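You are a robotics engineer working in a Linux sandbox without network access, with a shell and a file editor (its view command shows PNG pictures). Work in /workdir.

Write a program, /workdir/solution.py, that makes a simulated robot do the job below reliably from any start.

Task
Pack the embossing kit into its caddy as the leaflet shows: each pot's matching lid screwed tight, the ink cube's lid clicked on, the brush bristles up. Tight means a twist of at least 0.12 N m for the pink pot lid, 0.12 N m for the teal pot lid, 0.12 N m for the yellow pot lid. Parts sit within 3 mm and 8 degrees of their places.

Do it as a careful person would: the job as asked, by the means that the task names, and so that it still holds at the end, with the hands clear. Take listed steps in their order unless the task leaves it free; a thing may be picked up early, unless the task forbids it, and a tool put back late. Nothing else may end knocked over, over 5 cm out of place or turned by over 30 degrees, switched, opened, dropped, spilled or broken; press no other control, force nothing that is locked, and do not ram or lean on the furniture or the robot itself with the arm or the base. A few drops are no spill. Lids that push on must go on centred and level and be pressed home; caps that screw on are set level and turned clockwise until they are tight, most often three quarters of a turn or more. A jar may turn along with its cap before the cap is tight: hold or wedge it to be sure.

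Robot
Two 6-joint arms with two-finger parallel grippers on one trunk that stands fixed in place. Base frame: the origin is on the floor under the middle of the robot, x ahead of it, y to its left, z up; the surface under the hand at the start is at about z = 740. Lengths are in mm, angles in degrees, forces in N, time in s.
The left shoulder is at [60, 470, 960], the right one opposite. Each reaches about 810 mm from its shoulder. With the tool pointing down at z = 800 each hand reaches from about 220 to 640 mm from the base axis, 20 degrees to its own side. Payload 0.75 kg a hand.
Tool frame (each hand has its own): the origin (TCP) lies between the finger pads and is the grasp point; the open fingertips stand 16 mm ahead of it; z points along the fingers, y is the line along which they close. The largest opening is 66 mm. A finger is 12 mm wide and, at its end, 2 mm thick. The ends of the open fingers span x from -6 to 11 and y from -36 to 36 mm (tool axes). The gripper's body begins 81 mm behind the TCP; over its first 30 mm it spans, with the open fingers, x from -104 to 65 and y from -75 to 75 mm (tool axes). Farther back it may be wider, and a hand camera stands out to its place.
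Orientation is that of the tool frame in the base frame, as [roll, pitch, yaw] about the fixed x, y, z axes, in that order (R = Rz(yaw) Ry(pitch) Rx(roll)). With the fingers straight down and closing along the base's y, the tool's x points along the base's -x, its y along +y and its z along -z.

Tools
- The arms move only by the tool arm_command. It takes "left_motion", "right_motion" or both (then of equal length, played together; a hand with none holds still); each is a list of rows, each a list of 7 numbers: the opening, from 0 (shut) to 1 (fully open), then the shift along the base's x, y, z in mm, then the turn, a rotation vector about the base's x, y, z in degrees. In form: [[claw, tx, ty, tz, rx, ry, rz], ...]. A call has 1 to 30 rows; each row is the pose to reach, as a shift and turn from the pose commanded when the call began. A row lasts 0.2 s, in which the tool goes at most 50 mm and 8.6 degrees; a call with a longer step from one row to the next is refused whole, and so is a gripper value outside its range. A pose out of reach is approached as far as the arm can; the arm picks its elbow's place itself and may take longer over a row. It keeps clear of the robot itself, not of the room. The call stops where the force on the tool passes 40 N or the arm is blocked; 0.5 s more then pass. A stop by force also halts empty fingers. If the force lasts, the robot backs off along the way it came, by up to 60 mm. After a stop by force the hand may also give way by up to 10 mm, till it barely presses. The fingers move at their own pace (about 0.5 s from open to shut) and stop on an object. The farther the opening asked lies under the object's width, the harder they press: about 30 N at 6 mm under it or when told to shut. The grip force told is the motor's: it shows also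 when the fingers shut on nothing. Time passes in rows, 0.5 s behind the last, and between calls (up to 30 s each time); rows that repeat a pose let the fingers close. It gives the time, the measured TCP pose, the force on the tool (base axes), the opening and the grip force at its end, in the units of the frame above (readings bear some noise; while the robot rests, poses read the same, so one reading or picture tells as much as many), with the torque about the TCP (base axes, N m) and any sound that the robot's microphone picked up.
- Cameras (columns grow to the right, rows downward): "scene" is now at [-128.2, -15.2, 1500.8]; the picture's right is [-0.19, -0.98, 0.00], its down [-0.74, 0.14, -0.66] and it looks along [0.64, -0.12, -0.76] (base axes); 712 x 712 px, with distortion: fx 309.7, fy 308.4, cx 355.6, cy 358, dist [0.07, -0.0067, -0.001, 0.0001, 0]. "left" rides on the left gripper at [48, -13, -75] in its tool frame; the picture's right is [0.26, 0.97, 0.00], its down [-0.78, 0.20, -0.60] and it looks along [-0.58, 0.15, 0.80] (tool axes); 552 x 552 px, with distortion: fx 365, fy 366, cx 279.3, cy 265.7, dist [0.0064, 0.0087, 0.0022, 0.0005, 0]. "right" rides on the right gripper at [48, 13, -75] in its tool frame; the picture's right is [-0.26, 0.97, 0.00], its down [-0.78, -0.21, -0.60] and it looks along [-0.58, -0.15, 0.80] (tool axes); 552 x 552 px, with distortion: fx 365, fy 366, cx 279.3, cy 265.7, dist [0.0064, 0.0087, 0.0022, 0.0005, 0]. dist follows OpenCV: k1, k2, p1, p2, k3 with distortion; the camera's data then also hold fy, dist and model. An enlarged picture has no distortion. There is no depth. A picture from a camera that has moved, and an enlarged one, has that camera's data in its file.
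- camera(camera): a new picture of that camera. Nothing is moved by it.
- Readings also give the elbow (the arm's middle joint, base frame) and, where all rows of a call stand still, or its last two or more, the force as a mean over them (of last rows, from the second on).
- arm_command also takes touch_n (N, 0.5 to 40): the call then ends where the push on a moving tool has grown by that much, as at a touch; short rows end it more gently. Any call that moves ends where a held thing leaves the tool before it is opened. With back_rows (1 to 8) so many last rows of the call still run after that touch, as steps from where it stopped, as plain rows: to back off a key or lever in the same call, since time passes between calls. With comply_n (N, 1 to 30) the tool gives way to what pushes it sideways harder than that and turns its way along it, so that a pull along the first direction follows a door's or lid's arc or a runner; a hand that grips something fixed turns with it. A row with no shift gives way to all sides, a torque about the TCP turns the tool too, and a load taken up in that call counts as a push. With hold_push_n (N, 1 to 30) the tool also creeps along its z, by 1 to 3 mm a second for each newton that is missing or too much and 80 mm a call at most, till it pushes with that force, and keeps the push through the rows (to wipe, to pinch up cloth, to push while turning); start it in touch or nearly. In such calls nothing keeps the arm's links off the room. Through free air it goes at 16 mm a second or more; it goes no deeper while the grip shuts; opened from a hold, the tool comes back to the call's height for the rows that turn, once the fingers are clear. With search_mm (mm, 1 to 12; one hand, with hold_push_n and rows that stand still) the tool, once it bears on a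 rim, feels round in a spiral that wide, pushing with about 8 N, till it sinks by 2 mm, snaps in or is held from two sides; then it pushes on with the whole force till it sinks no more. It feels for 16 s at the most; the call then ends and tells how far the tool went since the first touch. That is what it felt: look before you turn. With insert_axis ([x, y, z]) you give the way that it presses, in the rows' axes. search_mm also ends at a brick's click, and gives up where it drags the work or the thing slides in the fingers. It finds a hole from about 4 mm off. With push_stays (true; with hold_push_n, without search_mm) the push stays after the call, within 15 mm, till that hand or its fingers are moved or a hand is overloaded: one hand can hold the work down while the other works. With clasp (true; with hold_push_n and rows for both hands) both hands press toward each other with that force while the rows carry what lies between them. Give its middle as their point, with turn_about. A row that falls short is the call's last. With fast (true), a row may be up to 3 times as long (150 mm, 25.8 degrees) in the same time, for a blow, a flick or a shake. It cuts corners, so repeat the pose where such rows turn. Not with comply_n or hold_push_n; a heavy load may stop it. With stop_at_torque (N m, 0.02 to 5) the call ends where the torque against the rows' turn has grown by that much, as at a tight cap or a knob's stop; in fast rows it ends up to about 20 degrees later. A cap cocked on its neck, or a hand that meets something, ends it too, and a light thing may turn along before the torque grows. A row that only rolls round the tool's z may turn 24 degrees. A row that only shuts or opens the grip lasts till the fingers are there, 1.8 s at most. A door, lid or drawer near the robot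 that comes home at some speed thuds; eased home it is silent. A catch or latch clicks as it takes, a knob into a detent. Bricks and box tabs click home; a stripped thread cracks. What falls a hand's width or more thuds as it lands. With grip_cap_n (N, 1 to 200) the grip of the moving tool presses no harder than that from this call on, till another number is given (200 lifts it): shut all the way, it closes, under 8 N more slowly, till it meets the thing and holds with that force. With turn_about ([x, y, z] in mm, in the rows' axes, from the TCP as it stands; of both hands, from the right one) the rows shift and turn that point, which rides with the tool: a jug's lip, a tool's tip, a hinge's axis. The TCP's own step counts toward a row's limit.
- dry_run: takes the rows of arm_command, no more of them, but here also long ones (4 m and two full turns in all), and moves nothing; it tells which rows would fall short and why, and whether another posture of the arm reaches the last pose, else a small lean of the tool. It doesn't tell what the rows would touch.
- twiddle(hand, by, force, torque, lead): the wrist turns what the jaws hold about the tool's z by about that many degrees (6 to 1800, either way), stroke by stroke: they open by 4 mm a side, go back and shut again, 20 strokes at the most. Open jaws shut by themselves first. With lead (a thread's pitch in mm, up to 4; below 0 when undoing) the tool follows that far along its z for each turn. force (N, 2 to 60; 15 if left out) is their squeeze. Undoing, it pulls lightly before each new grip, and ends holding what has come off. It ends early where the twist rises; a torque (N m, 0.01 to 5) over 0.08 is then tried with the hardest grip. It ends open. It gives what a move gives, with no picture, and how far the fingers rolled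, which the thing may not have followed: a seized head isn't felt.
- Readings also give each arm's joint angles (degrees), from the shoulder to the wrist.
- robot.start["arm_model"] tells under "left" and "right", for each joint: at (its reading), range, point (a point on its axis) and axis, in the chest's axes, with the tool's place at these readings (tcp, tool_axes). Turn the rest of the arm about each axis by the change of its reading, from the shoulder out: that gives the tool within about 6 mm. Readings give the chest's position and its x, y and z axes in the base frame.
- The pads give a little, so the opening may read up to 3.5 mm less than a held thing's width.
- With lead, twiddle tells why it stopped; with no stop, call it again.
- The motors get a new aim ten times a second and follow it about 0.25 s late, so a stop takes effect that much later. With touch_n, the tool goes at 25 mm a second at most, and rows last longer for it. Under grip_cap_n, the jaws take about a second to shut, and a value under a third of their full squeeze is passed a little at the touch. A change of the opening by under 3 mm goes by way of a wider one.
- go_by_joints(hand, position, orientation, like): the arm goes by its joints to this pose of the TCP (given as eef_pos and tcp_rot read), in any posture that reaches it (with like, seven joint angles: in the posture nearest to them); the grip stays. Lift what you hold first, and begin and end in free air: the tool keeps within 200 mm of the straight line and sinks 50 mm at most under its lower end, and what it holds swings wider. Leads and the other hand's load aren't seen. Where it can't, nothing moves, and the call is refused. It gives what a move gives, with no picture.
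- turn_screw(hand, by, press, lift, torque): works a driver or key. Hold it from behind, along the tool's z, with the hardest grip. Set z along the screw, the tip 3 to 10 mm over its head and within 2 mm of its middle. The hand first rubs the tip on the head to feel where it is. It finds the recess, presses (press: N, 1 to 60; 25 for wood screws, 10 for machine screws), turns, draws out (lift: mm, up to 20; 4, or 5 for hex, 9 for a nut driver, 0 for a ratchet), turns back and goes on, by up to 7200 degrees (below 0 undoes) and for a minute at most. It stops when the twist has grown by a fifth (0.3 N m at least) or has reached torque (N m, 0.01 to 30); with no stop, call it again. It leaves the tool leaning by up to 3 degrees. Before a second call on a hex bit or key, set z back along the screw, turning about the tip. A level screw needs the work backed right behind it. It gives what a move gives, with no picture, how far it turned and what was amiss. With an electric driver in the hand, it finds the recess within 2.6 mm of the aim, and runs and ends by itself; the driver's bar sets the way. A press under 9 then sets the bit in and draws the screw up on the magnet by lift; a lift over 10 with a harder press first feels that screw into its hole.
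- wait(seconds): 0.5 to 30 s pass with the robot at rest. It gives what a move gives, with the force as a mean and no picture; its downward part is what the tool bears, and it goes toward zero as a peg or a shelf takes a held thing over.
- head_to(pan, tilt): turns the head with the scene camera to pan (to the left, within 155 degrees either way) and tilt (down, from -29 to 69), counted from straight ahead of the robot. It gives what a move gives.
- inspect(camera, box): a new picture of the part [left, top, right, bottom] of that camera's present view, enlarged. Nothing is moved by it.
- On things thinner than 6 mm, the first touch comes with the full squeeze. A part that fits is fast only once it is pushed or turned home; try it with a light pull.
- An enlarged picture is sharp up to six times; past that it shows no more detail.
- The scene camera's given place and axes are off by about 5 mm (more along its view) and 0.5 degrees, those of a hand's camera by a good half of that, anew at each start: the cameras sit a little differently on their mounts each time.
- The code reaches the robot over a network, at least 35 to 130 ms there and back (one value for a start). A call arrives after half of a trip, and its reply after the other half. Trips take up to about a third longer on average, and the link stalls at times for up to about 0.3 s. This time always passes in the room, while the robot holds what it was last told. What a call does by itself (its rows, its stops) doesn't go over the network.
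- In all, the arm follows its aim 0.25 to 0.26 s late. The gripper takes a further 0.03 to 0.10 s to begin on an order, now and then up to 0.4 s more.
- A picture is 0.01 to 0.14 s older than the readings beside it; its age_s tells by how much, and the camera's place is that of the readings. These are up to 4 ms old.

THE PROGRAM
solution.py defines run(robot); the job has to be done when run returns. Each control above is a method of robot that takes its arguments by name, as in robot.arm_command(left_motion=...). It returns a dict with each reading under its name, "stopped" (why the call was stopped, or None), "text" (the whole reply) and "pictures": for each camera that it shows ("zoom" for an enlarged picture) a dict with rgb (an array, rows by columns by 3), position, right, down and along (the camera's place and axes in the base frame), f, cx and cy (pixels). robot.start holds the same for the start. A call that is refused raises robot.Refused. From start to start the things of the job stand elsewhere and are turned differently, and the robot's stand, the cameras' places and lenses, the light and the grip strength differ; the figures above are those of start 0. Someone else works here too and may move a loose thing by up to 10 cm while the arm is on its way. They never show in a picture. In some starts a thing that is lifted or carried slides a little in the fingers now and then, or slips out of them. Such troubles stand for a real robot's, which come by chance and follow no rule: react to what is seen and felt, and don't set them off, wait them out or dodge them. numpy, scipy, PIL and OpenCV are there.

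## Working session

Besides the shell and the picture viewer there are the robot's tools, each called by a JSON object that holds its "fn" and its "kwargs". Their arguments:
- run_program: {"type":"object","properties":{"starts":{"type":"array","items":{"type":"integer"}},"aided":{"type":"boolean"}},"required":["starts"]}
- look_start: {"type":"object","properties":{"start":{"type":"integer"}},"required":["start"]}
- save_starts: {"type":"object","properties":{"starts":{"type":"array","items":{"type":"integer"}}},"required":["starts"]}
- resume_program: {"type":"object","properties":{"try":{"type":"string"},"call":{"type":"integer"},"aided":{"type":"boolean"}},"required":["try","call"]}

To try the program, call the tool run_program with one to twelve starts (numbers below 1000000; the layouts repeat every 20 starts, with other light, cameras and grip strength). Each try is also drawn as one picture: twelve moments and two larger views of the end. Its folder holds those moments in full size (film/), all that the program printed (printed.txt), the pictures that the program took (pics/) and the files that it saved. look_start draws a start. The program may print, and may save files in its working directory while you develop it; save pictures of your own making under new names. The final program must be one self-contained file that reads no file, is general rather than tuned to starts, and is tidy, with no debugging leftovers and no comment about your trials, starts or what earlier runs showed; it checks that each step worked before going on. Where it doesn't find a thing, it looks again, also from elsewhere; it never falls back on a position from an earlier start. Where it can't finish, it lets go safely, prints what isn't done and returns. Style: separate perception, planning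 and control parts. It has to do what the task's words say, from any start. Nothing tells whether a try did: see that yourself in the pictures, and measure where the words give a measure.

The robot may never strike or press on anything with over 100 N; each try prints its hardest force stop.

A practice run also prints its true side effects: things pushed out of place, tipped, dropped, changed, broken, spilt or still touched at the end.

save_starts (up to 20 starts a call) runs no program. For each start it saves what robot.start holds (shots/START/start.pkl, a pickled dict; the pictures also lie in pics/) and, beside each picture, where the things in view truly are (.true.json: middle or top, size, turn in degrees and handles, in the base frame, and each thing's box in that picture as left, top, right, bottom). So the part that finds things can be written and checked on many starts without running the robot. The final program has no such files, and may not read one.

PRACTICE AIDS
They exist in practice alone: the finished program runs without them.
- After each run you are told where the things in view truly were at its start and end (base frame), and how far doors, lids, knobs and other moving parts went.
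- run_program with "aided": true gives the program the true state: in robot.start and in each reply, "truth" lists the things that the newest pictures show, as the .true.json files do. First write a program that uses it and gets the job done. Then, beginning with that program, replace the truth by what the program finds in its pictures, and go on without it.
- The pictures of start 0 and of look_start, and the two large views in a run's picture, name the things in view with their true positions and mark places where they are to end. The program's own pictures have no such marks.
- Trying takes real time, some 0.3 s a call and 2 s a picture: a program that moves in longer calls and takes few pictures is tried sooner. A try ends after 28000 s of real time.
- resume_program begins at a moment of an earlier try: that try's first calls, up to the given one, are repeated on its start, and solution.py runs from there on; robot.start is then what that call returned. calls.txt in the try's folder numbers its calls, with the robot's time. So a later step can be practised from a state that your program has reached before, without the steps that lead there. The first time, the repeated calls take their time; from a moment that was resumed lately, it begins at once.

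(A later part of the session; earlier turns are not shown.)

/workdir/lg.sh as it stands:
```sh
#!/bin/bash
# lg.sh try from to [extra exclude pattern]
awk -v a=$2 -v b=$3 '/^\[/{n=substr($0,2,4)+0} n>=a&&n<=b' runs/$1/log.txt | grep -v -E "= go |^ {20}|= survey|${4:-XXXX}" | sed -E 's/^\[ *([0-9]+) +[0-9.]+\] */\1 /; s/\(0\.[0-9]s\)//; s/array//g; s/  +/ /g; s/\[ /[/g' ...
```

```bash
cd /workdir && W=180 ./lg.sh 060_start84 200 230 | head -24; W=180 ./lg.sh 060_start77 222 250 | head -20;  W=180 ./lg.sh 060_start92 160 190 | head -18; grep -l click_on runs/05[679]*/log.txt; W=200 ./lg.sh 060_start84 85 150 'home_in|lower'
```

```text
204 = lower () left 0.3 miss [-0.18 -0.18 0.32] turn [-0.2 0.5 0.1] F [-1.4 0.1 4. ] 
204 = come_down miss [-0.1 -0.1 0.2 -0.2 0.5 0.1] 
205 = grip gap 40.6 force 32.6 
207 = grasp_on change [4. 0.2 3.5 -1. -2. 1.5] sup [0.93, 0.94, 0.95, 0.94, 0.94, 0.93, 0.92] at [327.3 -287.8 776. ] lean 1.9 ERR [1.3 0.4 -1.1] tilt 0 
207 put right None
209 = grasp_on change [-0.1 -0.2 1.6 0.8 -2.4 -1.6] sup [0.88, 0.86, 0.86, 0.86, 0.86, 0.86, 0.86] at [373.2 -36.2 853.7] lean 2.9 ERR [-0.1 0.4 0.7] tilt 1 
209 = measure ink cube sup 0.72 like 0.88 shown 0.41 doubt 0.00 at [322.4 -17.3 770. ] lean 0.0 ERR [0.3 0.5 0. ] tilt 0 
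209 hover right <[322.4 -17.3 783.8] lean 0> <[335.9 -18.6 794.2] lean 148> 17
211 = grasp_on change [0. -0. 0. 0.3 -0.1 -0.2] sup [0.97, 0.97, 0.97, 0.97, 0.98, 0.97, 0.97] at [321.7 -18.7 800.5] lean 0.6 ERR [0.4 1.2 0.6] tilt 2 
212 = lower (12,) left 8.8 miss [-0.77 -0.56 8.77] turn [-0.4 0.1 0.1] F [4. 3.6 1.4] 
214 = home_in miss [0.18 -0.43 8.21] 
218 = lower () left 1.3 miss [-0.18 0.02 1.27] turn [-0.5 0.1 0.1] F [-13.5 -13.6 5.6] 
219 = press 4.0 at [322.2 -17.4 778.9] F [5.3 4.4 7.8] M [-0.1 0.25 0.14] q [46. 61. 47. 31. 94. 52.] 
221 = grip gap 53.8 force 0.0 
222 = let_go true (([324., -24., 785.]), -101.0, 0) in caddy [-36.27 -33.54 25. ] rel 180.0 turned 0 
222 STEP
227 fasten ink cube lid
227 click_on right ink cube lid Hold(ink cube lid,right,pitch 0,cost 0.0)
227 Traceback (most recent call last):
 File "solution.py", line 2181, in run
 G.job.run()
 ~~~~~~~~~^^
 File "solution.py", line 2045, in run
 if not self.attempt(self.step):
225 = lower () left 0.7 miss [-0.18 0.8 0.68] turn [0.1 0.5 -0.2] F [-2.7 -1.2 3.8] 
225 = come_down miss [-0.1 0.8 0.6 0.1 0.5 -0.2] 
226 = grip gap 39.7 force 32.5 
228 = grasp_on change [-4.1 -0.2 3.6 -0.4 -0.4 -0.4] sup [0.19, 0.92, 0.92, 0.36, 0.68, 0.92, 0.15] at [389. -165.2 774.3] lean 1.3 ERR [-0.1 0.5 0.3] tilt 1 
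228 put right None
231 = grasp_on change [0.4 -0. -0.4 0.1 0.2 0.3] sup [0.23, 0.71, 0.71, 0.28, 0.29, 0.72, 0.19] at [515.2 -43.5 869. ] lean 0.5 ERR [-0.1 -1.6 -0. ] tilt 0 
231 = measure ink cube sup 0.85 like 0.88 shown 0.78 doubt 0.00 at [562.7 -44.4 770.6] lean 0.1 ERR [0.4 -0.4 0.6] tilt 0 
231 hover right <[562.7 -44.4 784.4] lean 0> <[552. -44.2 797.3] lean 140> 17
233 = grasp_on change [-0.1 0. 0.1 0. 0. -0.2] sup [0.38, 0.65, 0.65, 0.36, 0.23, 0.65, 0.37] at [561.3 -45.6 796.8] lean 0.8 ERR [0.2 -1. -0.2] tilt 1 
233 = lower (12,) left 12.2 miss [-2.12 -1.23 12.2 ] turn [-0.5 0.5 0. ] F [-13.3 -15.1 3.5] 
234 = home_in miss [0.22 0.09 14.86] 
237 = lower () left 0.7 miss [-0.4 0.65 0.65] turn [0. -0.2 0.4] F [1.5 3.5 5. ] 
238 = press 4.0 at [562.3 -44. 778.1] F [-2.6 -4.1 9.6] M [-0.06 -0.25 0.09] q [48. 59. 53. -38. 47. 75.] 
240 = grip gap 53.6 force 0.1 
241 = let_go true (([569., -35., 785.]), 179.0, 0) in caddy [-35.44 -32.62 25. ] rel 90.0 turned 0 
241 STEP
248 fasten ink cube lid
248 click_on right ink cube lid Hold(ink cube lid,right,pitch -40,cost 1.1)
248 Traceback (most recent call last):
 File "solution.py", line 2181, in run
161 = grasp_on change [-0.1 0. -0.1 0. -1.5 -0. ] sup [0.7, 0.7, 0.7, 0.21, 0.39, 0.7, 0.15] at [412.7 -14.3 874.4] lean 1.0 ERR [-0.1 1. 0.3] tilt 1 
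161 = measure ink cube sup 0.62 like 0.95 shown 0.63 doubt 0.00 at [455.2 -10.9 770.1] lean 0.0 ERR [0.2 1.8 0.1] tilt 0 
161 hover right <[455.2 -10.9 783.9] lean 0> <[461.3 -10.9 796. ] lean 151> 17
163 = grasp_on change [0.2 0. -0.1 -0. 1.7 -0. ] sup [0.43, 0.72, 0.72, 0.72, 0.39, 0.72, 0.3] at [454.9 -11.1 801.2] lean 1.8 ERR [0.4 1.4 0.2] tilt 2 
164 = lower (12,) left 10.8 miss [0.28 -0.85 10.8 ] turn [-0.4 1.7 -0.2] F [-5.6 -7.8 3.7] 
168 = home_in miss [0.01 -0.38 9.12] 
172 = lower () left 1.0 miss [0.81 0.52 1.01] turn [0. 1.7 0.2] F [-3.2 -4.5 7.4] 
173 = press 4.0 at [455.9 -10.5 778.8] F [0. -0.5 8.2] M [0.04 -0.12 0.06] q [56. 54. 59. -28. 53. 63.] 
175 = grip gap 53.0 force 0.0 
176 = let_go true (([458., -10., 785.]), -177.0, 0) in caddy [-37.2 -33.72 25. ] rel 179.0 turned 0 
176 STEP
183 fasten ink cube lid
183 click_on right ink cube lid Hold(ink cube lid,right,pitch -20,cost 0.3)
183 Traceback (most recent call last):
 File "solution.py", line 2181, in run
 G.job.run()
 ~~~~~~~~~^^
 File "solution.py", line 2045, in run
runs/056_start74/log.txt
runs/056_start75/log.txt
runs/056_start78/log.txt
runs/056_start82/log.txt
runs/056_start85/log.txt
runs/057_start84/log.txt
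runs/057_start86/log.txt
runs/057_start87/log.txt
runs/057_start90/log.txt
runs/057_start92/log.txt
91 = grip gap 53.1 force 0.0 
92 = let_go true (([333., 57., 780.]), 141.0, 0) in caddy [-69.02 31.2 20. ] 
92 STEP
98 carry ink cube
98 draw_caddy left Hold(pink pot,left,pitch 0,cost 0.0) [-32.34 -13.39 0. ]
100 = measure pink pot sup 0.84 like 0.04 shown 0.77 doubt 0.00 at [330.2 64.2 780.3] lean 0.0 ERR [-1. -0.2 0.3] tilt 0 
105 = come_down miss [0.2 -0.8 0. 0. 0.3 -0.5] 
106 = grip gap 38.3 force 32.7 
109 = grip gap 53.4 force 0.0 
110 = let_go true (([303., 46., 780.]), 141.0, 0) in caddy [-70.05 30.19 20. ] 
110 STEP
116 carry ink cube
116 aim right Hold(ink cube,right,pitch -30,cost 2.4)
119 = measure ink cube sup 0.74 like 0.32 shown 1.00 doubt 0.00 at [554.4 -36.1 763. ] lean 0.1 ERR [1.8 2.1 0.2] tilt 0 
119 pick right Hold(ink cube,right,pitch -30,cost 2.4) <[552.2 -36.5 778. ] lean 150>
125 = come_down miss [-0.9 -0.6 -3. -0.3 0.4 0. ] 
126 = grip gap 39.3 force 32.6 
128 = grasp_on change [2.3 0.2 -1.8 0.4 -0.2 1. ] sup [0.67, 0.8, 0.81, 0.82, 0.45, 0.81, 0.8] at [550.5 -38. 780.6] lean 0.2 ERR [1. 2. -0.3] tilt 0 
128 put right None
128 !! put the hand has no room at the ink cube
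128 STEP
128 carry_on right
133 = grasp_on change [-0. 0. 0.1 0.2 0. 0.1] sup [0.76, 0.76, 0.76, 0.77, 0.44, 0.76, 0.19] at [550.8 -37.6 786.3] lean 0.1 ERR [1.1 2.4 0.4] tilt 0 
133 put right <[470.9 -154.9 763.2] lean 0>
133 hover right <[470.9 -154.9 763.2] lean 0> <[470.9 -155.1 774.8] lean 151> 25
135 = grasp_on change [0.2 -0.2 -0.1 -0.6 -0.1 -0.2] sup [0.66, 0.74, 0.75, 0.74, 0.39, 0.75, 0.21] at [470.8 -155.1 789.3] lean 0.5 ERR [1.8 1.5 -0.6] tilt 0 
147 = grip gap 52.1 force 0.0 
148 = let_go true (([469., -164., 763.]), 58.0, 0) in caddy [132.97 -144.28 3. ] 
148 STEP
```

```bash
cd /workdir && wc -l src/*.py && cat src/i_job.py
```

```text
    72 src/a_base.py
    94 src/b_kin.py
   317 src/c_shapes.py
   286 src/d_views.py
   280 src/e_eyes.py
   118 src/f_hand.py
   305 src/g_plan.py
   169 src/h_arm.py
   414 src/i_job.py
  2055 total


# ---------------------------------------------------------------- control: what a hand does

LIFT = 24
TIGHT = 0.125       # N m
THREAD = 450        # degrees that run a lid down its thread
LIGHTLY, FIRMLY = 11, 22        # N on a lid, to run it down and at the least to tighten it
TIPS_APART = 32     # the opening with which both fingertips bear on a lid


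def is_run_down(lid):
    """Whether a screw lid has been turned along its whole thread, and seen to sink accordingly."""
    return lid.turned >= THREAD and lid.heights[0] - lid.heights[-1] > (2.6 if lid.turned < THREAD + 120 else 1.3)


class Hand:
    """Takes, sets down and fastens parts, guided by its own camera."""

    def __init__(self, robot, world, side):
        self.world, self.arm = world, Arm(robot, side)
        self.camera, self.reach = HandCamera(robot, world, self.arm.model), Reach(world, self.arm.model)
        self.load = self.origin = None      # what it holds, and the tool's pose in which it took that
        self.misses = 0                     # how often in a row a load has not gone in
        self.calibrated = False
        self.firmly = FIRMLY + 4

    def go(self, joints):
        arm, berth = self.arm, BERTH + SAG * bool(self.load) if self.calibrated else 35
        if not arm.anchored:
            arm.anchor()
        arm.travel(self.reach.path(arm.joints, joints, max(arm.gap, arm.opening), self.load, berth))

    def park(self):
        self.arm.opening = OPENING
        if np.abs(self.arm.joints - self.reach.parked).max() > 8:
            self.go(self.reach.parked)

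    def look(self):
        """Take a picture, and see in it how the load lies in the fingers by now."""
        self.camera.look(self.arm.gap)
        if self.load:
            self.check_grip(self.load.part)
            self.load = self.load._replace(grasp=self.camera.grasp_on(self.load), cost=0.0)

    def grips(self, part):
        return -5 < self.arm.gap - part.width < 2.5

    def check_grip(self, part):
        if not self.grips(part):
            raise Setback(f"the {part.name} is not between the fingers")

    def calibrate(self):
        """Look at the caddy in several postures, to learn how far off the readings are."""
        self.camera.sightings, seen = [], 0
        self.camera.refit()
        for joints in itertools.islice(self.reach.lookouts(self.world.caddy.frame[:3, 3], 280), 12):
            self.go(joints)
            self.look()
            seen += self.camera.calibrate()
            if seen == 6:
                break
        if seen - self.camera.drop_outliers() < 4:
            raise Setback(f"the {self.arm.side} hand's views of the caddy don't agree")

    def inspect(self, thing, tool, point):
        """Measure a thing from nearby, with the hand turned as it will be there; after a failure, from elsewhere."""
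        self.go(self.reach.viewpoint(tool, point, (0, 45, -45, 90, -90)[thing.blanks % 5], self.arm.gap, self.load))
        self.look()
        thing.blanks += 1
        self.camera.measure(thing, self.load, 8 * thing.blanks)
        thing.blanks = 0

    def posture(self, hold, frame, give, near=None):
        cost, tool = self.reach.posture(hold, frame, give * 1.3, near)
        if cost == np.inf:
            raise Setback(f"the hand has no room at the {hold.part.name}")
        return tool

    def come_down(self, goal, spot, opening):
        """Bring the fingers down to a pose, minding a spot between them; tells that spot in the tool frame."""
        arm, point = self.arm, apply(inverse(goal), spot)
        arm.opening = opening
        self.go(self.reach.joints(raised(goal, 14)))
        arm.home_in(goal, point, 0.8)
        if arm.lower(goal, point) > 4:
            raise Setback("the fingers meet something on their way down")
        return point

    def let_go(self, part):
        self.load = None
        self.arm.relax()
        if self.arm.opening == 0:
            self.arm.grip(part.width + SLACK)
        self.arm.glide(PADS, way_up(self.arm.tool) * 20, 6)
        if part is self.world.cube_lid:
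            part.fastened = self.arm.clicked

    def aim(self, hold):
        """The tool's pose to take a part in, after a close look; None if that look calls for a new plan."""
        part, expected = hold.part, hold.part.frame
        goal = self.posture(hold, hold.gripped, hold.give)
        self.inspect(part, goal, apply(part.frame, part.grip))
        if self.world.sits(part):
            raise Setback(f"the {part.name} is in its place after all")
        cost, goal = self.reach.posture(hold, hold.gripped, hold.give * 1.3, goal)
        return goal if cost < np.inf and lean(inverse(expected) @ part.frame) < 15 else None

    def seize(self, hold, goal):
        part = hold.part
        self.come_down(goal, apply(part.frame, part.grip), OPENING if hold.skew else part.width + SLACK)
        self.arm.grip(0)
        self.check_grip(part)

    def draw_caddy(self, hold, shift):
        """Slide the caddy over the board, by a pot that stands in it."""
        part = hold.part
        goal = self.posture(hold, part.frame, TAKING)
        self.inspect(part, goal, part.frame[:3, 3])
        self.seize(hold, self.posture(hold, part.frame, TAKING, goal))
        self.arm.glide(PADS, shift + 2 * Z, 2, WHOLE_ARM)
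        self.world.move(self.world.caddy, nudged(self.world.caddy.frame, shift))
        self.let_go(part)

    def pick(self, hold, goal):
        part, arm = hold.part, self.arm
        self.seize(hold, goal)
        self.load = hold._replace(grasp=inverse(squared_up(inverse(arm.tool) @ part.frame, part)))
        self.origin = arm.tool
        part.frame, part.turned, part.heights = None, 0, []
        arm.glide(PADS, Z * LIFT, 5)
        self.look()

    def hover(self, rest, goal, height):
        """Hold the load above a pose, however it has slid in the fingers; tells the tool's pose down there."""
        for _ in range(4):
            grasp = self.load.grasp
            goal = self.posture(self.load, rest, LEAVING, goal)
            self.go(self.reach.joints(raised(goal, height)))
            self.look()
            if np.linalg.norm(step_between(grasp, self.load.grasp)) < 3:
                return goal @ inverse(grasp) @ self.load.grasp
        raise Setback(f"the {self.load.part.name} keeps sliding in the fingers")

    def insert(self, goal):
        """Lower the load into a pose and seat a lid there; tells whether it went in."""
        arm, part = self.arm, self.load.part
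        foot, depth = apply(inverse(self.load.grasp), part.foot), min(part.entry - 3, 5)
        arm.lower(goal, foot, part.entry + 5)
        arm.home_in(goal, foot, 0.4)
        arm.clicked = False
        if arm.lower(goal, foot) > depth and not arm.clicked:
            arm.rub(goal, foot, 2)
            if arm.lower(goal, foot) > depth and not arm.clicked:
                return False
        if part.under:
            with contextlib.suppress(Setback):
                arm.press(foot, 4)
        return True

    def put(self, rest=None):
        """Set the load down in a pose, or else in its place, which is measured first."""
        world, part = self.world, self.load.part
        goal = self.posture(self.load, world.place_of(part) if rest is None else rest, LEAVING)
        if rest is None:
            self.inspect(part.under or world.caddy, goal, apply(world.place_of(part), part.foot + Z * part.entry))
            rest = part.under.frame @ pose(part.place - part.under.place) if part.under else world.place_of(part)
        goal = self.hover(rest, goal, part.entry + 10)
        # After a miss the aim varies along the line of sight, where the camera judges least well.
        if not self.insert(nudged(goal, np.cross(goal[:3, 1], Z) * (0, -1.5, 1.5)[self.misses % 3])):
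            self.misses += 1
            raise Setback(f"the {part.name} does not go in")
        part.frame, self.misses = rest, 0
        self.let_go(part)

    def go_back(self):
        self.go(self.reach.joints(raised(self.origin, LIFT)))

    def put_back(self):
        """Set a load down where it was taken from."""
        if self.load:
            self.go_back()
            with contextlib.suppress(Setback):
                self.arm.home_in(self.origin, PADS, 0.4)
            self.arm.lower(self.origin, PADS)
            self.let_go(self.load.part)

    def click_on(self, hold):
        """Press the ink cube's lid home with the fingertips."""
        lid, arm = hold.part, self.arm
        goal = self.posture(hold, lid.frame, 0)
        self.inspect(lid, goal, lid.frame[:3, 3])
        arm.clicked = False
        goal = self.posture(hold, lid.frame, 0, goal)
        tips = self.come_down(goal, apply(lid.frame, -lid.foot), TIPS_APART)
        arm.press(tips, 14)
        if not arm.clicked:
            arm.rub(goal, tips, 2)
            arm.press(tips, 20)
        self.let_go(lid)
        if not lid.fastened:
            raise Setback(f"the {lid.name} has not clicked")

    def lid_height(self, lid, stroke):
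        self.arm.opening = OPENING
        self.inspect(lid, stroke.tools[0], lid.frame[:3, 3])
        return lid.frame[2, 3]

    def turn_lid(self, lid, tools, force, **options):
        """Turn a screw lid with the fingertips pressed on its top; tells whether a torque has stopped it."""
        tools = on_lid(lid, tools)
        tips = self.come_down(tools[0], lid.frame[:3, 3] - lid.foot, TIPS_APART)
        path = np.array([self.reach.joints(tool) for tool in tools])
        stopped = self.arm.twist(tips, force, path - path[0] + self.arm.joints, **options)
        self.let_go(lid)
        return stopped

    def run_down(self, lid, stroke):
        """Turn a screw lid lightly to the end of its thread."""
        limit = max(lid.turned, THREAD) + 180
        while lid.turned < limit:
            lid.heights.append(self.lid_height(lid, stroke))
            if is_run_down(lid):
                return
            tools = stroke.tools[:(THREAD - lid.turned if lid.turned < THREAD else 60) // STRIDE + 1]
            self.turn_lid(lid, tools, LIGHTLY)
            lid.turned += STRIDE * (len(tools) - 1)
        raise Setback(f"the {lid.name} does not run down its thread")

    def turn_firmly(self, lid, stroke, **options):
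        try:
            return self.turn_lid(lid, stroke.tools, self.firmly, **options)
        except Setback as stop:
            self.firmly = max(self.firmly - 2 * ("force" in str(stop)), FIRMLY)
            raise

    def tighten(self, lid, stroke):
        """Screw a lid tight. The pressure on it wedges the pot against the floor of its well.

        Pot and fingers then slip only beyond the twist that is asked for. Where the joints' friction hides
        that twist, three full strokes in which the lid sinks no further therefore stand for it.
        """
        heights = []
        for options in ({}, *[{"stop_at_torque": TIGHT}] * 8):
            heights.append(self.lid_height(lid, stroke))
            if len(heights) > 3 and heights[-4] - heights[-1] < 0.45 or self.turn_firmly(lid, stroke, **options):
                lid.fastened = True
                return
        raise Setback(f"the {lid.name} does not get tight")

    def recover(self):
        """Get clear of whatever the hand is at, keeping a load that is still well held."""
        arm = self.arm
        if self.load and not self.grips(self.load.part):
            self.load = None
        if self.reach.room([arm.tool], self.reach.balls(arm.gap, self.load)).min() < BERTH:
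            arm.relax()
            if not self.load and arm.opening == 0:
                arm.grip(min(arm.gap + SLACK, OPENING))
            arm.glide(PADS, way_up(arm.tool) * 25, 6)


# ---------------------------------------------------------------- control: the job

@contextlib.contextmanager
def noting_mishaps(part, way):
    """Count a setback against the way in which a part is being handled."""
    part.mishaps[way] += 1
    yield
    part.mishaps[way] -= 1


class Job:
    """Packs part after part, in the leaflet's order, with a new look at the table before each step."""

    MOST_STEPS = 12     # for one part

    def __init__(self, robot):
        self.robot, self.world = robot, World()
        self.head = HeadCamera(robot, self.world)
        self.hands = [Hand(robot, self.world, side) for side in ("left", "right")]
        self.hand_of = {hand.reach: hand for hand in self.hands}
        self.steps, self.caddy_drawn = Counter(), False

    def undone(self):
        return [part for part in self.world.parts if not self.world.sits(part) or part.under and not part.fastened]

    def next_part(self):
        undone = self.undone()
        return next((part for part in undone
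                     if self.steps[part] < self.MOST_STEPS and part.under not in undone and not part.fastened), None)

    def take_stock(self):
        for hand in self.hands:
            hand.park()
        try:
            if self.world.caddy.frame is None:
                self.head.look_round()
            self.head.survey()
        except Setback:
            self.head.turn_aside()
            raise

    def calibrate(self, hand):
        before = self.world.caddy.frame
        hand.calibrate()
        self.take_stock()
        if np.linalg.norm(step_between(before, self.world.caddy.frame)) > 2:
            raise Setback(f"the caddy has moved while the {hand.arm.side} hand looked at it")
        hand.calibrated = True

    def hunt(self, part):
        """Look for a part with the hands' cameras: where it seems to be, and then all round the board."""
        looks = [(self.world.board.frame[:3, 3] + shift, 330)
                 for shift in grid((0, 170, -170), (0, 250, -250, 450, -450), [0])]
        looks.insert(0, ((self.world.caddy if part.frame is None else part).frame[:3, 3], 220))
        for point, distance in looks:
            hand, other = self.hands[::1 if point[1] > 0 else -1]
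            for joints in [*itertools.islice(hand.reach.lookouts(point, distance), 1 + part.blanks // 4)][-1:]:
                other.park()
                hand.go(joints)
                hand.look()
                part.frame = find(self.world, hand.camera.clear_view(), part)
                if part.frame is not None:
                    return hand.park()
        self.steps[part] += self.MOST_STEPS // 3
        raise Setback(f"the {part.name} is nowhere to be seen")

    def carry(self, part):
        """Bring a part to its place, or to a spot from where the next move can."""
        draw = not self.caddy_drawn and caddy_draw(self.world, self.hand_of, part)
        if draw:
            self.caddy_drawn = True
            return self.hand_of[draw[0].reach].draw_caddy(*draw)
        for _ in range(3):
            hold, rest = route(self.world, self.hand_of, part, taking(part, self.hand_of))
            hand, other = sorted(self.hands, key=lambda hand: hand.reach is not hold.reach)
            other.park()
            with noting_mishaps(part, hold.kind):
                goal = hand.aim(hold)
                if goal is not None:
                    hand.pick(hold, goal)
                    return hand.put(rest)
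        raise Setback(f"the {part.name} does not lie as it seemed")

    def carry_on(self, hand):
        """Try again to set down a load; after two tries it is put aside, to be gripped afresh."""
        self.steps[hand] += 1
        if self.steps[hand] > 4:
            return hand.put_back()
        hand.go_back()
        with contextlib.suppress(Setback):      # the arm may hide the caddy
            self.head.find_caddy(self.head.look_closely())
        hand.look()
        hand.put(route(self.world, self.hand_of, hand.load.part, [hand.load], self.steps[hand] <= 2)[1])

    def fasten(self, lid):
        """Screw or click a lid on; a way that has gone wrong twice is given up for the next best."""
        if lid.round:
            plan, act = (Reach.firm_strokes, Hand.tighten) if is_run_down(lid) else (Reach.long_strokes, Hand.run_down)
            ways = sorted((stroke for reach in self.hand_of for stroke in plan(reach, lid)), key=lambda way: way.cost)
        else:
            holds = [Hold(lid, reach, touch_at(lid, pitch)) for reach in self.hand_of for pitch in range(-50, 60, 10)]
            ways, act = usable(holds, lid.frame, 0), Hand.click_on
        if not ways:
            raise Setback(f"no hand can fasten the {lid.name}")
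        way = ways[lid.mishaps[act] // 2 % len(ways)]
        with noting_mishaps(lid, act):
            act(self.hand_of[way.reach], lid, way)

    def step(self):
        """Do the next thing there is to do; tells whether there was one."""
        for hand in self.hands:
            hand.recover()
            if hand.load:
                self.carry_on(hand)
                return True
            self.steps[hand] = 0
        self.take_stock()
        for hand in self.hands:
            if not hand.calibrated:
                self.calibrate(hand)
        part = self.next_part()
        if part:
            self.steps[part] += 1
            if part.frame is None or part.blanks in (2, 4, 6, 8) and not self.world.sits(part):
                self.hunt(part)
            if not self.world.sits(part):
                self.carry(part)
            elif part.under:
                self.fasten(part)
        return part is not None

    def attempt(self, action):
        """What an action tells; True after a setback."""
        try:
            return action()
        except (Setback, self.robot.Refused, np.linalg.LinAlgError, cv2.error) as setback:
            print(f"Setback: {setback}")
            return True

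    def run(self):
        for _ in range(self.MOST_STEPS * len(self.world.parts)):
            if not self.attempt(self.step):
                break
        for hand in self.hands:
            for action in (hand.recover, hand.put_back, hand.park):
                self.attempt(action)
        undone = ", ".join(part.name for part in self.undone())
        print(f"Not done: {undone}." if undone else "The kit is packed.")


def run(robot):
    Job(robot).run()
```

```bash
cd /workdir && cat src/h_arm.py
```

```text
# ---------------------------------------------------------------- control: one arm

# Of the joints in N m per radian. Those beyond the shoulder count as stiffer, since its friction spares them load.
STIFFNESS = np.array([43, 265, 300, 120, 100, 20])
WRIST, SHOULDER_AND_WRIST, WHOLE_ARM = [3, 4, 5], [1, 3, 4, 5], [0, 1, 2, 3, 4, 5]


class Arm:
    """Moves one arm along joint paths, allowing for the lag of its soft joints."""

    def __init__(self, robot, side):
        self.robot, self.side, self.reply = robot, side, robot.start
        self.model = ArmModel(robot.start, side)
        self.opening = OPENING
        self.command, self.anchored = self.joints, False
        self.settled = np.zeros(6, bool)        # the joints whose command leaves them at rest
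        self.clicked = False

    def reading(self, name):
        return np.array(self.reply[f"{self.side}_{name}"])

    @property
    def joints(self):
        return self.model.chain.solve(pose_read(self.reply, self.side))

    @property
    def tool(self):
        return self.model.tool(self.joints)

    @property
    def gap(self):
        return float(self.reading("finger_gap"))

    def lag(self, q, way):
        """By how much the command leads each joint while that moves the given way, or rests."""
        reach = np.linalg.norm((self.model.chain.links(q)[1][3] - self.model.chain.shoulder)[:2])
        up = np.array([0.1, -0.45, -0.1, 0.08, 0.05, 0.1])
        down = np.array([-0.1, -0.0044 * reach, -0.65, -0.08, -0.05, -0.1])
        return (up + down + np.sign(way) * (up - down)) / 2

    def yielding(self, q, point):
        """By how much the command leads each joint per newton with which a point of the tool presses down."""
        return np.degrees(-np.degrees(self.model.chain.slopes(q, point)[2]) / 1000 / STIFFNESS)

    def anchor(self):
        """Make the commanded pose known again, by commanding the present one outright."""
        self.command = self.joints + self.lag(self.joints, 0)
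        goal = self.model.chain.forward(self.command)
        with contextlib.suppress(self.robot.Refused):
            self.reply = self.robot.go_by_joints(
                hand=self.side, position=goal[:3, 3].tolist(), like=self.reading("joint angles").tolist(),
                orientation=Rotation.from_matrix(goal[:3, :3]).as_euler("xyz", degrees=True).tolist())

    def send(self, steps, **options):
        rows = [[min(self.opening / OPENING, 1.0), *map(float, step)] for step in steps]
        self.reply = self.robot.arm_command(**{f"{self.side}_motion": rows}, **options)
        self.clicked |= bool(re.search("heard.*(snap|click)", self.reply["text"]))
        if self.reply["stopped"] or "out of reach" in self.reply["text"]:
            raise Setback(self.reply["stopped"] or f"the {self.side} arm fell short")

    def play(self, commands, rest=1, **options):
        """Command these joint angles one after the other."""
        if not self.anchored:
            self.anchor()
        aims = [self.model.chain.forward(self.command)]
        for command in commands:
            step = step_between(aims[-1], self.model.chain.forward(command))
            count = int(max(np.linalg.norm(step[:3]) / 48, np.linalg.norm(step[3:]) / 8.3)) + 1
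            aims += [nudged(aims[-1], step * (i + 1) / count) for i in range(count)]
        aims += aims[-1:] * rest
        self.anchored = self.settled[:] = False
        for first in range(0, len(aims) - 1, 30):
            self.send([step_between(aims[first], aim) for aim in aims[first + 1:first + 31]], **options)
        self.command, self.anchored = [self.command, *commands][-1], True

    def follow(self, path, rest=1):
        """Move along joint angles."""
        start = last = self.joints
        resting = np.abs(path - start).max(0) < 0.01
        kept = (self.settled | ~resting) & self.anchored
        lag, commands = np.where(kept, self.command - start, self.lag(start, 0)), []
        for q in path:
            way = q - last
            moving, wanted = np.abs(way) > 0.05, self.lag(q, way)
            lag = np.where(moving & ((np.abs(q - start) > 1.5) | ((wanted - lag) * way > 0)), wanted, lag)
            last = np.where(moving, q, last)
            commands.append(q + lag)
        self.play(commands, rest)
        self.settled = resting

    def travel(self, path):
        """Move along joint angles at an even pace, easing in and out, and come to rest."""
        tools = [self.model.tool(q) for q in path]
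        steps = np.array([step_between(a, b) for a, b in zip(tools, tools[1:])])
        rows = np.maximum(np.linalg.norm(steps[:, :3], axis=1) / 22, np.linalg.norm(steps[:, 3:], axis=1) / 5)
        rows = np.r_[0, np.cumsum(rows + 1e-6)]
        marks = rows[-1] * np.sin(np.linspace(0, np.pi / 2, int(rows[-1]) + 5)[1:]) ** 2
        self.follow(np.array([np.interp(marks, rows, angles) for angles in path.T]).T, rest=2)
        if np.abs(self.joints - path[-1]).max() > 15 or np.linalg.norm(step_between(self.tool, tools[-1])) > 25:
            self.anchored = False
            raise Setback(f"the {self.side} arm has not arrived")

    def glide(self, point, shift, pace, joints=SHOULDER_AND_WRIST, facing=None):
        """Shift a point of the tool a short way, leaving the joints that stick most at rest."""
        start = self.joints
        goal = self.model.joints_for_shift(start, point, shift, joints, facing)
        self.follow(np.linspace(start, goal, int(np.linalg.norm(shift) / pace) + 2)[1:])

    def miss(self, goal, point):
        """How far a point of the tool is beside the line through its goal, and how far above that goal."""
        miss = apply(self.tool, point) - apply(goal, point)
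        height = miss @ way_up(goal)
        return miss - height * way_up(goal), height

    def home_in(self, goal, point, tolerance):
        """Bring a point of the tool onto the line through its goal, with the wrist alone."""
        way, swing = way_up(goal), goal[:3, 2]
        for tolerance in np.geomspace(tolerance, 2, 8):
            aside = self.miss(goal, point)[0]
            if np.linalg.norm(aside) < tolerance:
                return
            self.glide(point, way * (aside @ swing) / (way @ swing) - aside, 10, WRIST, goal)
        raise Setback(f"the {self.side} hand does not get to its place")

    def lower(self, goal, point, height=0.0):
        """Let a point of the tool gently down to some height above its goal; tells at which height it ends."""
        softness = -self.model.chain.slopes(self.joints, point)[2] @ self.yielding(self.joints, point)
        (aside, now), stalls = self.miss(goal, point), 0
        while now > height + 0.7 and stalls < 2:
            step, before = min(np.clip(3.5 * softness, 2.5, 5), now - height), now
            self.glide(point, -aside - step * way_up(goal), 4, facing=goal)
            aside, now = self.miss(goal, point)
            stalls = stalls + 1 if before - now < 0.2 * step + 0.2 else 0
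        return now

    def grip(self, opening):
        self.opening = opening
        self.play([], rest=4)

    def press(self, point, force, path=None, **options):
        """Press down with a point of the tool by leading the soft joints, where they are or along a path."""
        path = [self.joints] if path is None else path
        commands = [q + self.lag(q, path[-1] - path[0] + 4) + force * self.yielding(q, point) for q in path]
        rows = int(np.abs(commands[0] - self.command).max() / 0.8)
        self.play([*np.linspace(self.command, commands[0], 2 + rows)[1:-1], *commands], rest=2, **options)

    def twist(self, point, force, path, **options):
        """Press along a path and ease off again; tells whether a torque has stopped the turn."""
        self.press(point, force, path[:1])
        try:
            self.press(point, force, path, **options)
        except Setback as stop:
            if "torque" not in str(stop):
                raise
        stopped = not self.anchored
        self.press(point, 0, [min(path, key=lambda q: np.linalg.norm(q - self.joints))])
        return stopped

    def relax(self):
        """Stop pressing, and stay."""
        self.follow([self.joints])

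    def rub(self, goal, point, radius):
        """Lead a point of the tool round its goal while pressing lightly, so that a load finds its way in."""
        start, aside = self.joints, self.miss(goal, point)[0]
        shifts = [np.r_[radius * bearing, 0] - aside for bearing in (np.zeros(2), *COMPASS, np.zeros(2))]
        self.press(point, 3, [self.model.joints_for_shift(start, point, shift, WRIST, goal) for shift in shifts])
```

```bash
cd /workdir && cat src/g_plan.py
```

```text
# ---------------------------------------------------------------- planning

# Joint ranges that keep clear of the stops, the stretched elbow and the straight wrist.
LOWEST, HIGHEST = np.array([-170, -60, 27, -100, 19, -168]), np.array([170, 68, 150, 100, 120, 168])
DOWNWARD = np.diag([-1.0, 1, -1])
MOST_TILT = 62
SLACK = 13          # how much wider than a part the fingers open
BERTH = 10          # the room that is kept on the way
SAG = 14            # and the further room with a load, which may slide in the fingers
PIVOT = 6           # degrees by which a load may well turn in the fingers
SKEW = 22           # degrees by which the closing fingers may have to turn a square part
STRIDE = 6          # degrees from one pose of a stroke to the next
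DRAW = 35           # how far the caddy may be drawn nearer
AWKWARD = 6         # the cost of placing a part from which that is done
TAKING, LEAVING = 3, 6      # how far above its best height a part may be gripped, and let go
FISHING = 11                # and gripped if it has fallen into a hole


class Hold(NamedTuple):
    """A way to hold a part: with which arm, and the tool's pose in the part's frame."""
    part: Part
    reach: "Reach"
    grasp: np.ndarray
    cost: float = 0.0
    give: float = TAKING
    skew: float = 0.0

    @property
    def kind(self):
        return self.reach, self.grasp.tobytes()

    @property
    def gripped(self):
        """The part's pose once the fingers have closed on it."""
        return self.part.frame @ pose(rotation=turn(Z * self.skew))

    @property
    def cage(self):
        return apply(inverse(self.grasp), self.part.cage)


class Stroke(NamedTuple):
    """A way to turn a lid: with which arm, and through which poses relative to the lid's centre."""
    reach: "Reach"
    tools: list
    cost: float


def grasp_at(part, pitch):
    """The tool's pose in a part's frame when it holds the part at a slant."""
    slant = np.radians(pitch)
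    tip = np.array([PADS[0] + 3 * np.clip(2 * np.sin(slant), -1, 1), 0, FINGERTIP])
    pinch = tip - part.bite * np.array([np.sin(slant), 0, max(abs(np.cos(slant)), 0.75)])
    return pose(part.grip, turn(-Y * pitch) @ DOWNWARD) @ pose(-pinch)


def touch_at(lid, pitch, yaw=0):
    """The tool's pose in a lid's frame when both fingertips bear on its top at a slant."""
    tip = np.array([np.interp(pitch, [-1, 0, 1], [-1.6, 0, 8.4]), 0, FINGERTIP])
    return pose(-lid.foot, turn(Z * yaw) @ turn(-Y * pitch) @ DOWNWARD) @ pose(-tip)


def on_lid(lid, tools):
    return [nudged(tool, lid.frame[:3, 3]) for tool in tools]


def way_up(tool):
    """The steepest direction in which the open fingers slide off what is between them."""
    return unit(Z - tool[2, 1] * tool[:3, 1])


def raised(tool, height):
    return nudged(tool, way_up(tool) * height)


class Reach:
    """What one arm can get at, and by which way."""

    def __init__(self, world, model):
        self.world, self.model = world, model
        self.parked = model.joints(pose(model.chain.shoulder + [200, 0, 60], DOWNWARD))

    def balls(self, gap, load=None):
        """Centres and radii of balls that cover the hand, in the tool frame."""
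        balls = [(*corner, 0.8 + length / 15) for length in (0, 10, 22, 35, 50, 70) for side in (1, -1)
                 for corner in finger_corners(gap, side, length)[4:]]
        balls += [(x, y, -101, 30) for x in (-15, 15) for y in (-55, 0, 55)]
        balls += [(52, self.model.mount[1, 3], -82, 24), (-82, 0, -105, 38), (-50, 0, -125, 33),
                  (0, 0, -140, 53), (0, 0, -200, 53)]
        return np.array(balls + ([(*point, 2) for point in load.cage[::6]] if load else []))

    def room(self, tools, balls, *ignored):
        """The free distance round each ball at each pose of the tool."""
        return self.world.distance([apply(tool, balls[:, :3]) for tool in tools], *ignored) - balls[:, 3]

    def strain(self, tool):
        """How awkward a pose of the tool is for the arm; infinite if it can't be taken."""
        tilt = 180 - lean(tool)
        if tilt > MOST_TILT:
            return np.inf
        q = self.model.joints(tool)
        margins = np.minimum(q - LOWEST, HIGHEST - q) / [5, 2, 9, 8, 7, 8]
        if margins.min() < 0:
            return np.inf
        tightness = 1.5 * np.exp(-margins) + 4 * np.exp(-3 * margins)
        return (tilt / 45) ** 2 + tightness.sum() + np.sum((q[[3, 5]] / 250) ** 2)

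    def postures(self, tools, part, give):
        """The cost of each pose at a part, and that pose raised by up to so much until the hand is clear."""
        balls, rises = self.balls(part.width + SLACK), np.arange(0, give + 0.1, 0.75)
        for tool in tools:
            cost = self.strain(tool)
            if cost < np.inf:
                room = self.room([raised(tool, rise) for rise in (*rises, give + 4, 25)], balls, part)
                clear = room[:-2].min(1) > 0
                rise = rises[np.argmax(clear)]
                cost += rise / 6 + np.exp(-room[-2:].min() / 2.5) if clear.any() else np.inf
                tool = raised(tool, rise)
            yield cost, tool

    def posture(self, hold, frame, give, near=None):
        """The cost and the tool's pose of the best way to hold a part in a pose, preferably near another."""
        options = self.postures([frame @ like @ hold.grasp for like in hold.part.likes], hold.part, give)
        if near is not None:
            options = [(cost + np.linalg.norm(step_between(near, tool)[3:]) / 15, tool) for cost, tool in options]
        return min(options, key=lambda option: option[0])

    def joints(self, tool):
        return np.clip(self.model.joints(tool), LOWEST - 3, HIGHEST + 1)

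    def path(self, start, goal, gap, load=None, berth=BERTH):
        """Joint angles that lead up, across and down again, no higher than is needed."""
        ends, balls = [self.model.tool(start), self.model.tool(goal)], self.balls(gap, load)
        for level in min(end[2, 3] for end in ends) + np.arange(0, 330, 12):
            up, down = ([q, *(self.joints(raised(end, rise)) for rise in np.arange(level - end[2, 3], 0.1, -12)[::-1])]
                        for q, end in zip((start, goal), ends))
            across = np.linspace(up[-1], down[-1], int(np.abs((down[-1] - up[-1]) / [1, 1, 2, 3, 3, 6]).max()) + 2)
            if self.room(map(self.model.tool, across), balls).min() > berth:
                return np.array([*up, *across, *down[::-1]])
        raise Setback(f"the {self.model.side} hand has no free way")

    def viewpoint(self, tool, point, aside, gap, load=None):
        """Joint angles at which the hand, turned as in a pose, sees a point past its fingers and its load."""
        ahead, distance = (20, 110) if load else (2, 55)
        for rise, more in grid((0, 25, 50), range(abs(aside), 150 + abs(aside), 10)):
            q = self.joints(pose(point + Z * rise, tool[:3, :3]) @ pose([-ahead, aside, -distance - more]))
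            if self.room([self.model.tool(q)], self.balls(gap, load)).min() > BERTH + 4:
                return q
        raise Setback(f"the {self.model.side} hand has no place to look from")

    def lookouts(self, point, distance):
        """Joint angles from which the camera sees a point, each as unlike those before it as can be."""
        aiming = pose(-Z * distance, turn(-X * 14)) @ inverse(self.model.mount)
        tools = [pose(point, turn(Z * bearing) @ turn(Y * slant) @ DOWNWARD @ turn(Z * roll)) @ aiming
                 for bearing, slant, roll in grid(range(0, 360, 30), (5, 25, 45), range(0, 360, 30))]
        tools = sorted((tool for tool in tools if self.strain(tool) < 2), key=self.strain)
        rooms = self.room(tools, self.balls(OPENING)).min(1) if tools else []
        options = np.array([self.joints(tool) for tool, room in zip(tools, rooms) if room > 45])
        unlike = np.full(len(options), np.inf)
        for _ in options:
            q = options[np.argmax(unlike)]
            unlike = np.minimum(unlike, np.linalg.norm((options - q) * [2, 2, 1, 1, 1, 0.6], axis=1))
            yield q

    def long_strokes(self, lid):
        """For each slant of the hand, its longest clockwise turn on a lid."""
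        for pitch in range(-40, 60, 10):
            tools = [touch_at(lid, pitch, -yaw) for yaw in range(0, 360, STRIDE)]
            costs = np.array([cost for cost, _ in self.postures(on_lid(lid, tools), lid, 0)])
            joints = np.array([self.model.joints(tool) for tool in on_lid(lid, tools)])
            steps = np.roll(joints, -1, 0) - joints
            # The shoulder must not rise in such a stroke: its friction would upset the pressure on the lid.
            smooth = (costs + np.roll(costs, -1) < np.inf) & (np.abs(steps).max(1) < 18) & (steps[:, 1] > -0.2)
            runs = [np.argmin(np.roll(smooth, -first)) for first in range(len(tools))]
            strides = min(max(runs) - 1, 45)
            chosen = (np.argmax(runs) + (max(runs) - strides) // 2 + np.arange(strides + 1)) % len(tools)
            if strides > 2:
                cost = 1.2 * abs(pitch) + 5 * np.median(costs[chosen]) - min(strides * STRIDE, 100)
                yield Stroke(self, [tools[i] for i in chosen], cost)

    def firm_strokes(self, lid):
        """Short turns in which the hand swings upright about the line from the shoulder to the lid.

        That levers the arm up against the friction of its joints, which about doubles the pressure on the lid.
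        """
        x, y, z = unit(lid.frame[:3, 3] - self.model.chain.shoulder)
        bearing, yaws = np.degrees(np.arctan2(y, x)), np.arange(36, -1, -STRIDE)
        along = np.hypot(x, y) * np.cos(np.radians(yaws))
        for slant in range(15, 45, 5):
            sines = np.minimum(np.sin(np.radians(slant) - np.arcsin(z)) / np.hypot(along, z), 1)
            pitches = np.degrees(np.arcsin(sines) + np.arctan2(z, along))
            tools = [touch_at(lid, pitch, bearing + yaw) for yaw, pitch in zip(yaws, pitches)]
            cost = max(cost for cost, _ in self.postures(on_lid(lid, tools), lid, 0))
            stretch = max(62 - self.model.joints(on_lid(lid, tools)[0])[2], 0)
            if cost < np.inf:
                yield Stroke(self, tools, cost + stretch / 10 + abs(slant - 20) / 25)


def all_holds(part, reaches):
    """The ways to hold a part; those at a bad slant and those that have gone wrong before cost more."""
    holds = [Hold(part, reach, grasp_at(part, pitch), min(((pitch - part.pitch) / (25 if part.pitch else 90)) ** 2, 3))
             for reach in reaches for pitch in range(-180, 180, 10)]
    return [hold._replace(cost=hold.cost + part.mishaps[hold.kind] ** 2 / 2) for hold in holds]


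def usable(holds, frame, give):
    """Those holds that also work with the part in this pose, the cheapest first."""
    holds = [hold._replace(cost=hold.cost + hold.reach.posture(hold, frame, give)[0]) for hold in holds]
    return sorted((hold for hold in holds if hold.cost < np.inf), key=lambda hold: hold.cost)


def taking(part, reaches):
    """The holds that take a part from where it lies; if need be they grip it higher, or askew."""
    for give, skew in ((TAKING, 0), (FISHING, 0), (TAKING, SKEW), (TAKING, -SKEW)):
        holds = [hold._replace(give=give, skew=skew) for hold in all_holds(part, reaches)]
        holds = usable(holds, holds[0].gripped, give)
        if holds:
            break
    return holds


def placing(holds, place):
    """Those holds that put a part in its place, the cheapest first, with their risks counted in."""
    def with_risks(hold):
        lid_seen_edge_on = hold.part.under is not None and hold.grasp[2, 0] < -0.72
        pivoted = [hold._replace(grasp=hold.grasp @ about(PADS, Y * angle)) for angle in (-PIVOT, PIVOT)]
        return hold._replace(cost=hold.cost + 4 * lid_seen_edge_on + 2 * (len(usable(pivoted, place, LEAVING)) < 2))

    return sorted(map(with_risks, usable(holds, place, LEAVING)), key=lambda hold: hold.cost)


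def free_spots(world, part, reaches, count):
    """Bare spots of the board that lie well for some arms."""
    spots = apply(world.board.frame, grid(range(-110, 111, 20), range(-320, 321, 20), [world.board.height / 2]))
    room = world.distance(spots + Z * 10, world.board, part, table=False)
    span = np.array([np.linalg.norm((spots - reach.model.chain.shoulder)[:, :2], axis=1) for reach in reaches])
    merit = np.where(room > part.radius + 12, room - np.abs(span - 480).max(0) / 3, -np.inf)
    for _ in range(count):
        best = spots[np.argmax(merit)]
        if merit.max() > -np.inf:
            yield best
        merit[np.linalg.norm(spots - best, axis=1) < 50] = -np.inf


def rests_on(spots, part, tip):
    """The poses in which a part lies on some spots, tipped over by an angle."""
    yaws = range(0, 360 if tip == 90 else 1 if part.round else 90, 30)
    return [part.resting(spot, turn(Z * yaw) @ turn(Y * tip)) for spot in spots for yaw in yaws]


def route(world, reaches, part, holds, direct=True):
    """The best of some holds, and where to set the part down on its way; None if it goes straight to its place."""
    if not holds:
        raise Setback(f"no hand can get at the {part.name}")
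    place = world.place_of(part)
    moves = [(hold.cost, hold, None) for hold in placing(holds, place)[:1] if direct]
    if moves and moves[0][0] < 4:
        return moves[0][1:]
    every = all_holds(part, reaches)
    onward = placing(every, place)
    spots = [*free_spots(world, part, [holds[0].reach, onward[0].reach], 5)] if onward else []
    upright = world.sockets(part)[1:] if part is world.brush else rests_on(spots, part, 0)
    for rests in (upright, rests_on(spots[:3], part, 90)):
        for rest in rests:
            for arrival in usable(holds, rest, LEAVING)[:1]:
                moves += [(arrival.cost + hold.cost + 2, arrival, rest) for hold in usable(onward, rest, TAKING)[:1]]
        if moves:
            return min(moves, key=lambda move: move[0])[1:]
        onward += [hold for rest in upright[:2] for hold in usable(every, rest, LEAVING)]
    for rest in rests_on(spots, part, 90) + rests_on(spots, part, 180):
        for arrival in usable(holds, rest, LEAVING):
            return arrival, rest
    raise Setback(f"the {part.name} can't be brought to its place")


def effort(world, reaches, part):
    """The cost of taking a part or that of placing it, whichever is higher. The brush needs one hold for both."""
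    holds = taking(part, reaches)
    onward = placing(holds if part is world.brush else all_holds(part, reaches), world.place_of(part))
    return max(ways[0].cost if ways else 4 * AWKWARD for ways in (holds, onward))


def caddy_draw(world, reaches, part):
    """If a part or its place is hard to reach: a hold on a pot in the caddy, and the shift that helps most."""
    caddy, start, riders = world.caddy, world.caddy.frame, [*filter(world.sits, world.parts)]
    handles = [top for top in (*world.pots, *world.lids)
               if top in riders and (top.fastened if top.under else not world.covered(top))]
    if not handles or effort(world, reaches, part) < AWKWARD:
        return None

    def efforts():
        return sum(effort(world, reaches, other) for other in {part, world.brush} if other.frame is not None)

    least, best = efforts() - 1, None
    for shift in DRAW * COMPASS[COMPASS[:, 0] < 0.1]:
        world.move(caddy, nudged(start, shift))
        room = world.distance(apply(caddy.frame, caddy.cage), world.board, caddy, *riders).min()
        cost = efforts() if room > 4 and world.bears(caddy, caddy.frame) else np.inf
        if cost < least:
            least, best = cost, np.r_[shift, 0]
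    world.move(caddy, start)
    holds = [hold for top in handles for hold in usable(all_holds(top, reaches), top.frame, TAKING)]
    return (min(holds, key=lambda hold: hold.cost), best) if holds and best is not None else None
```

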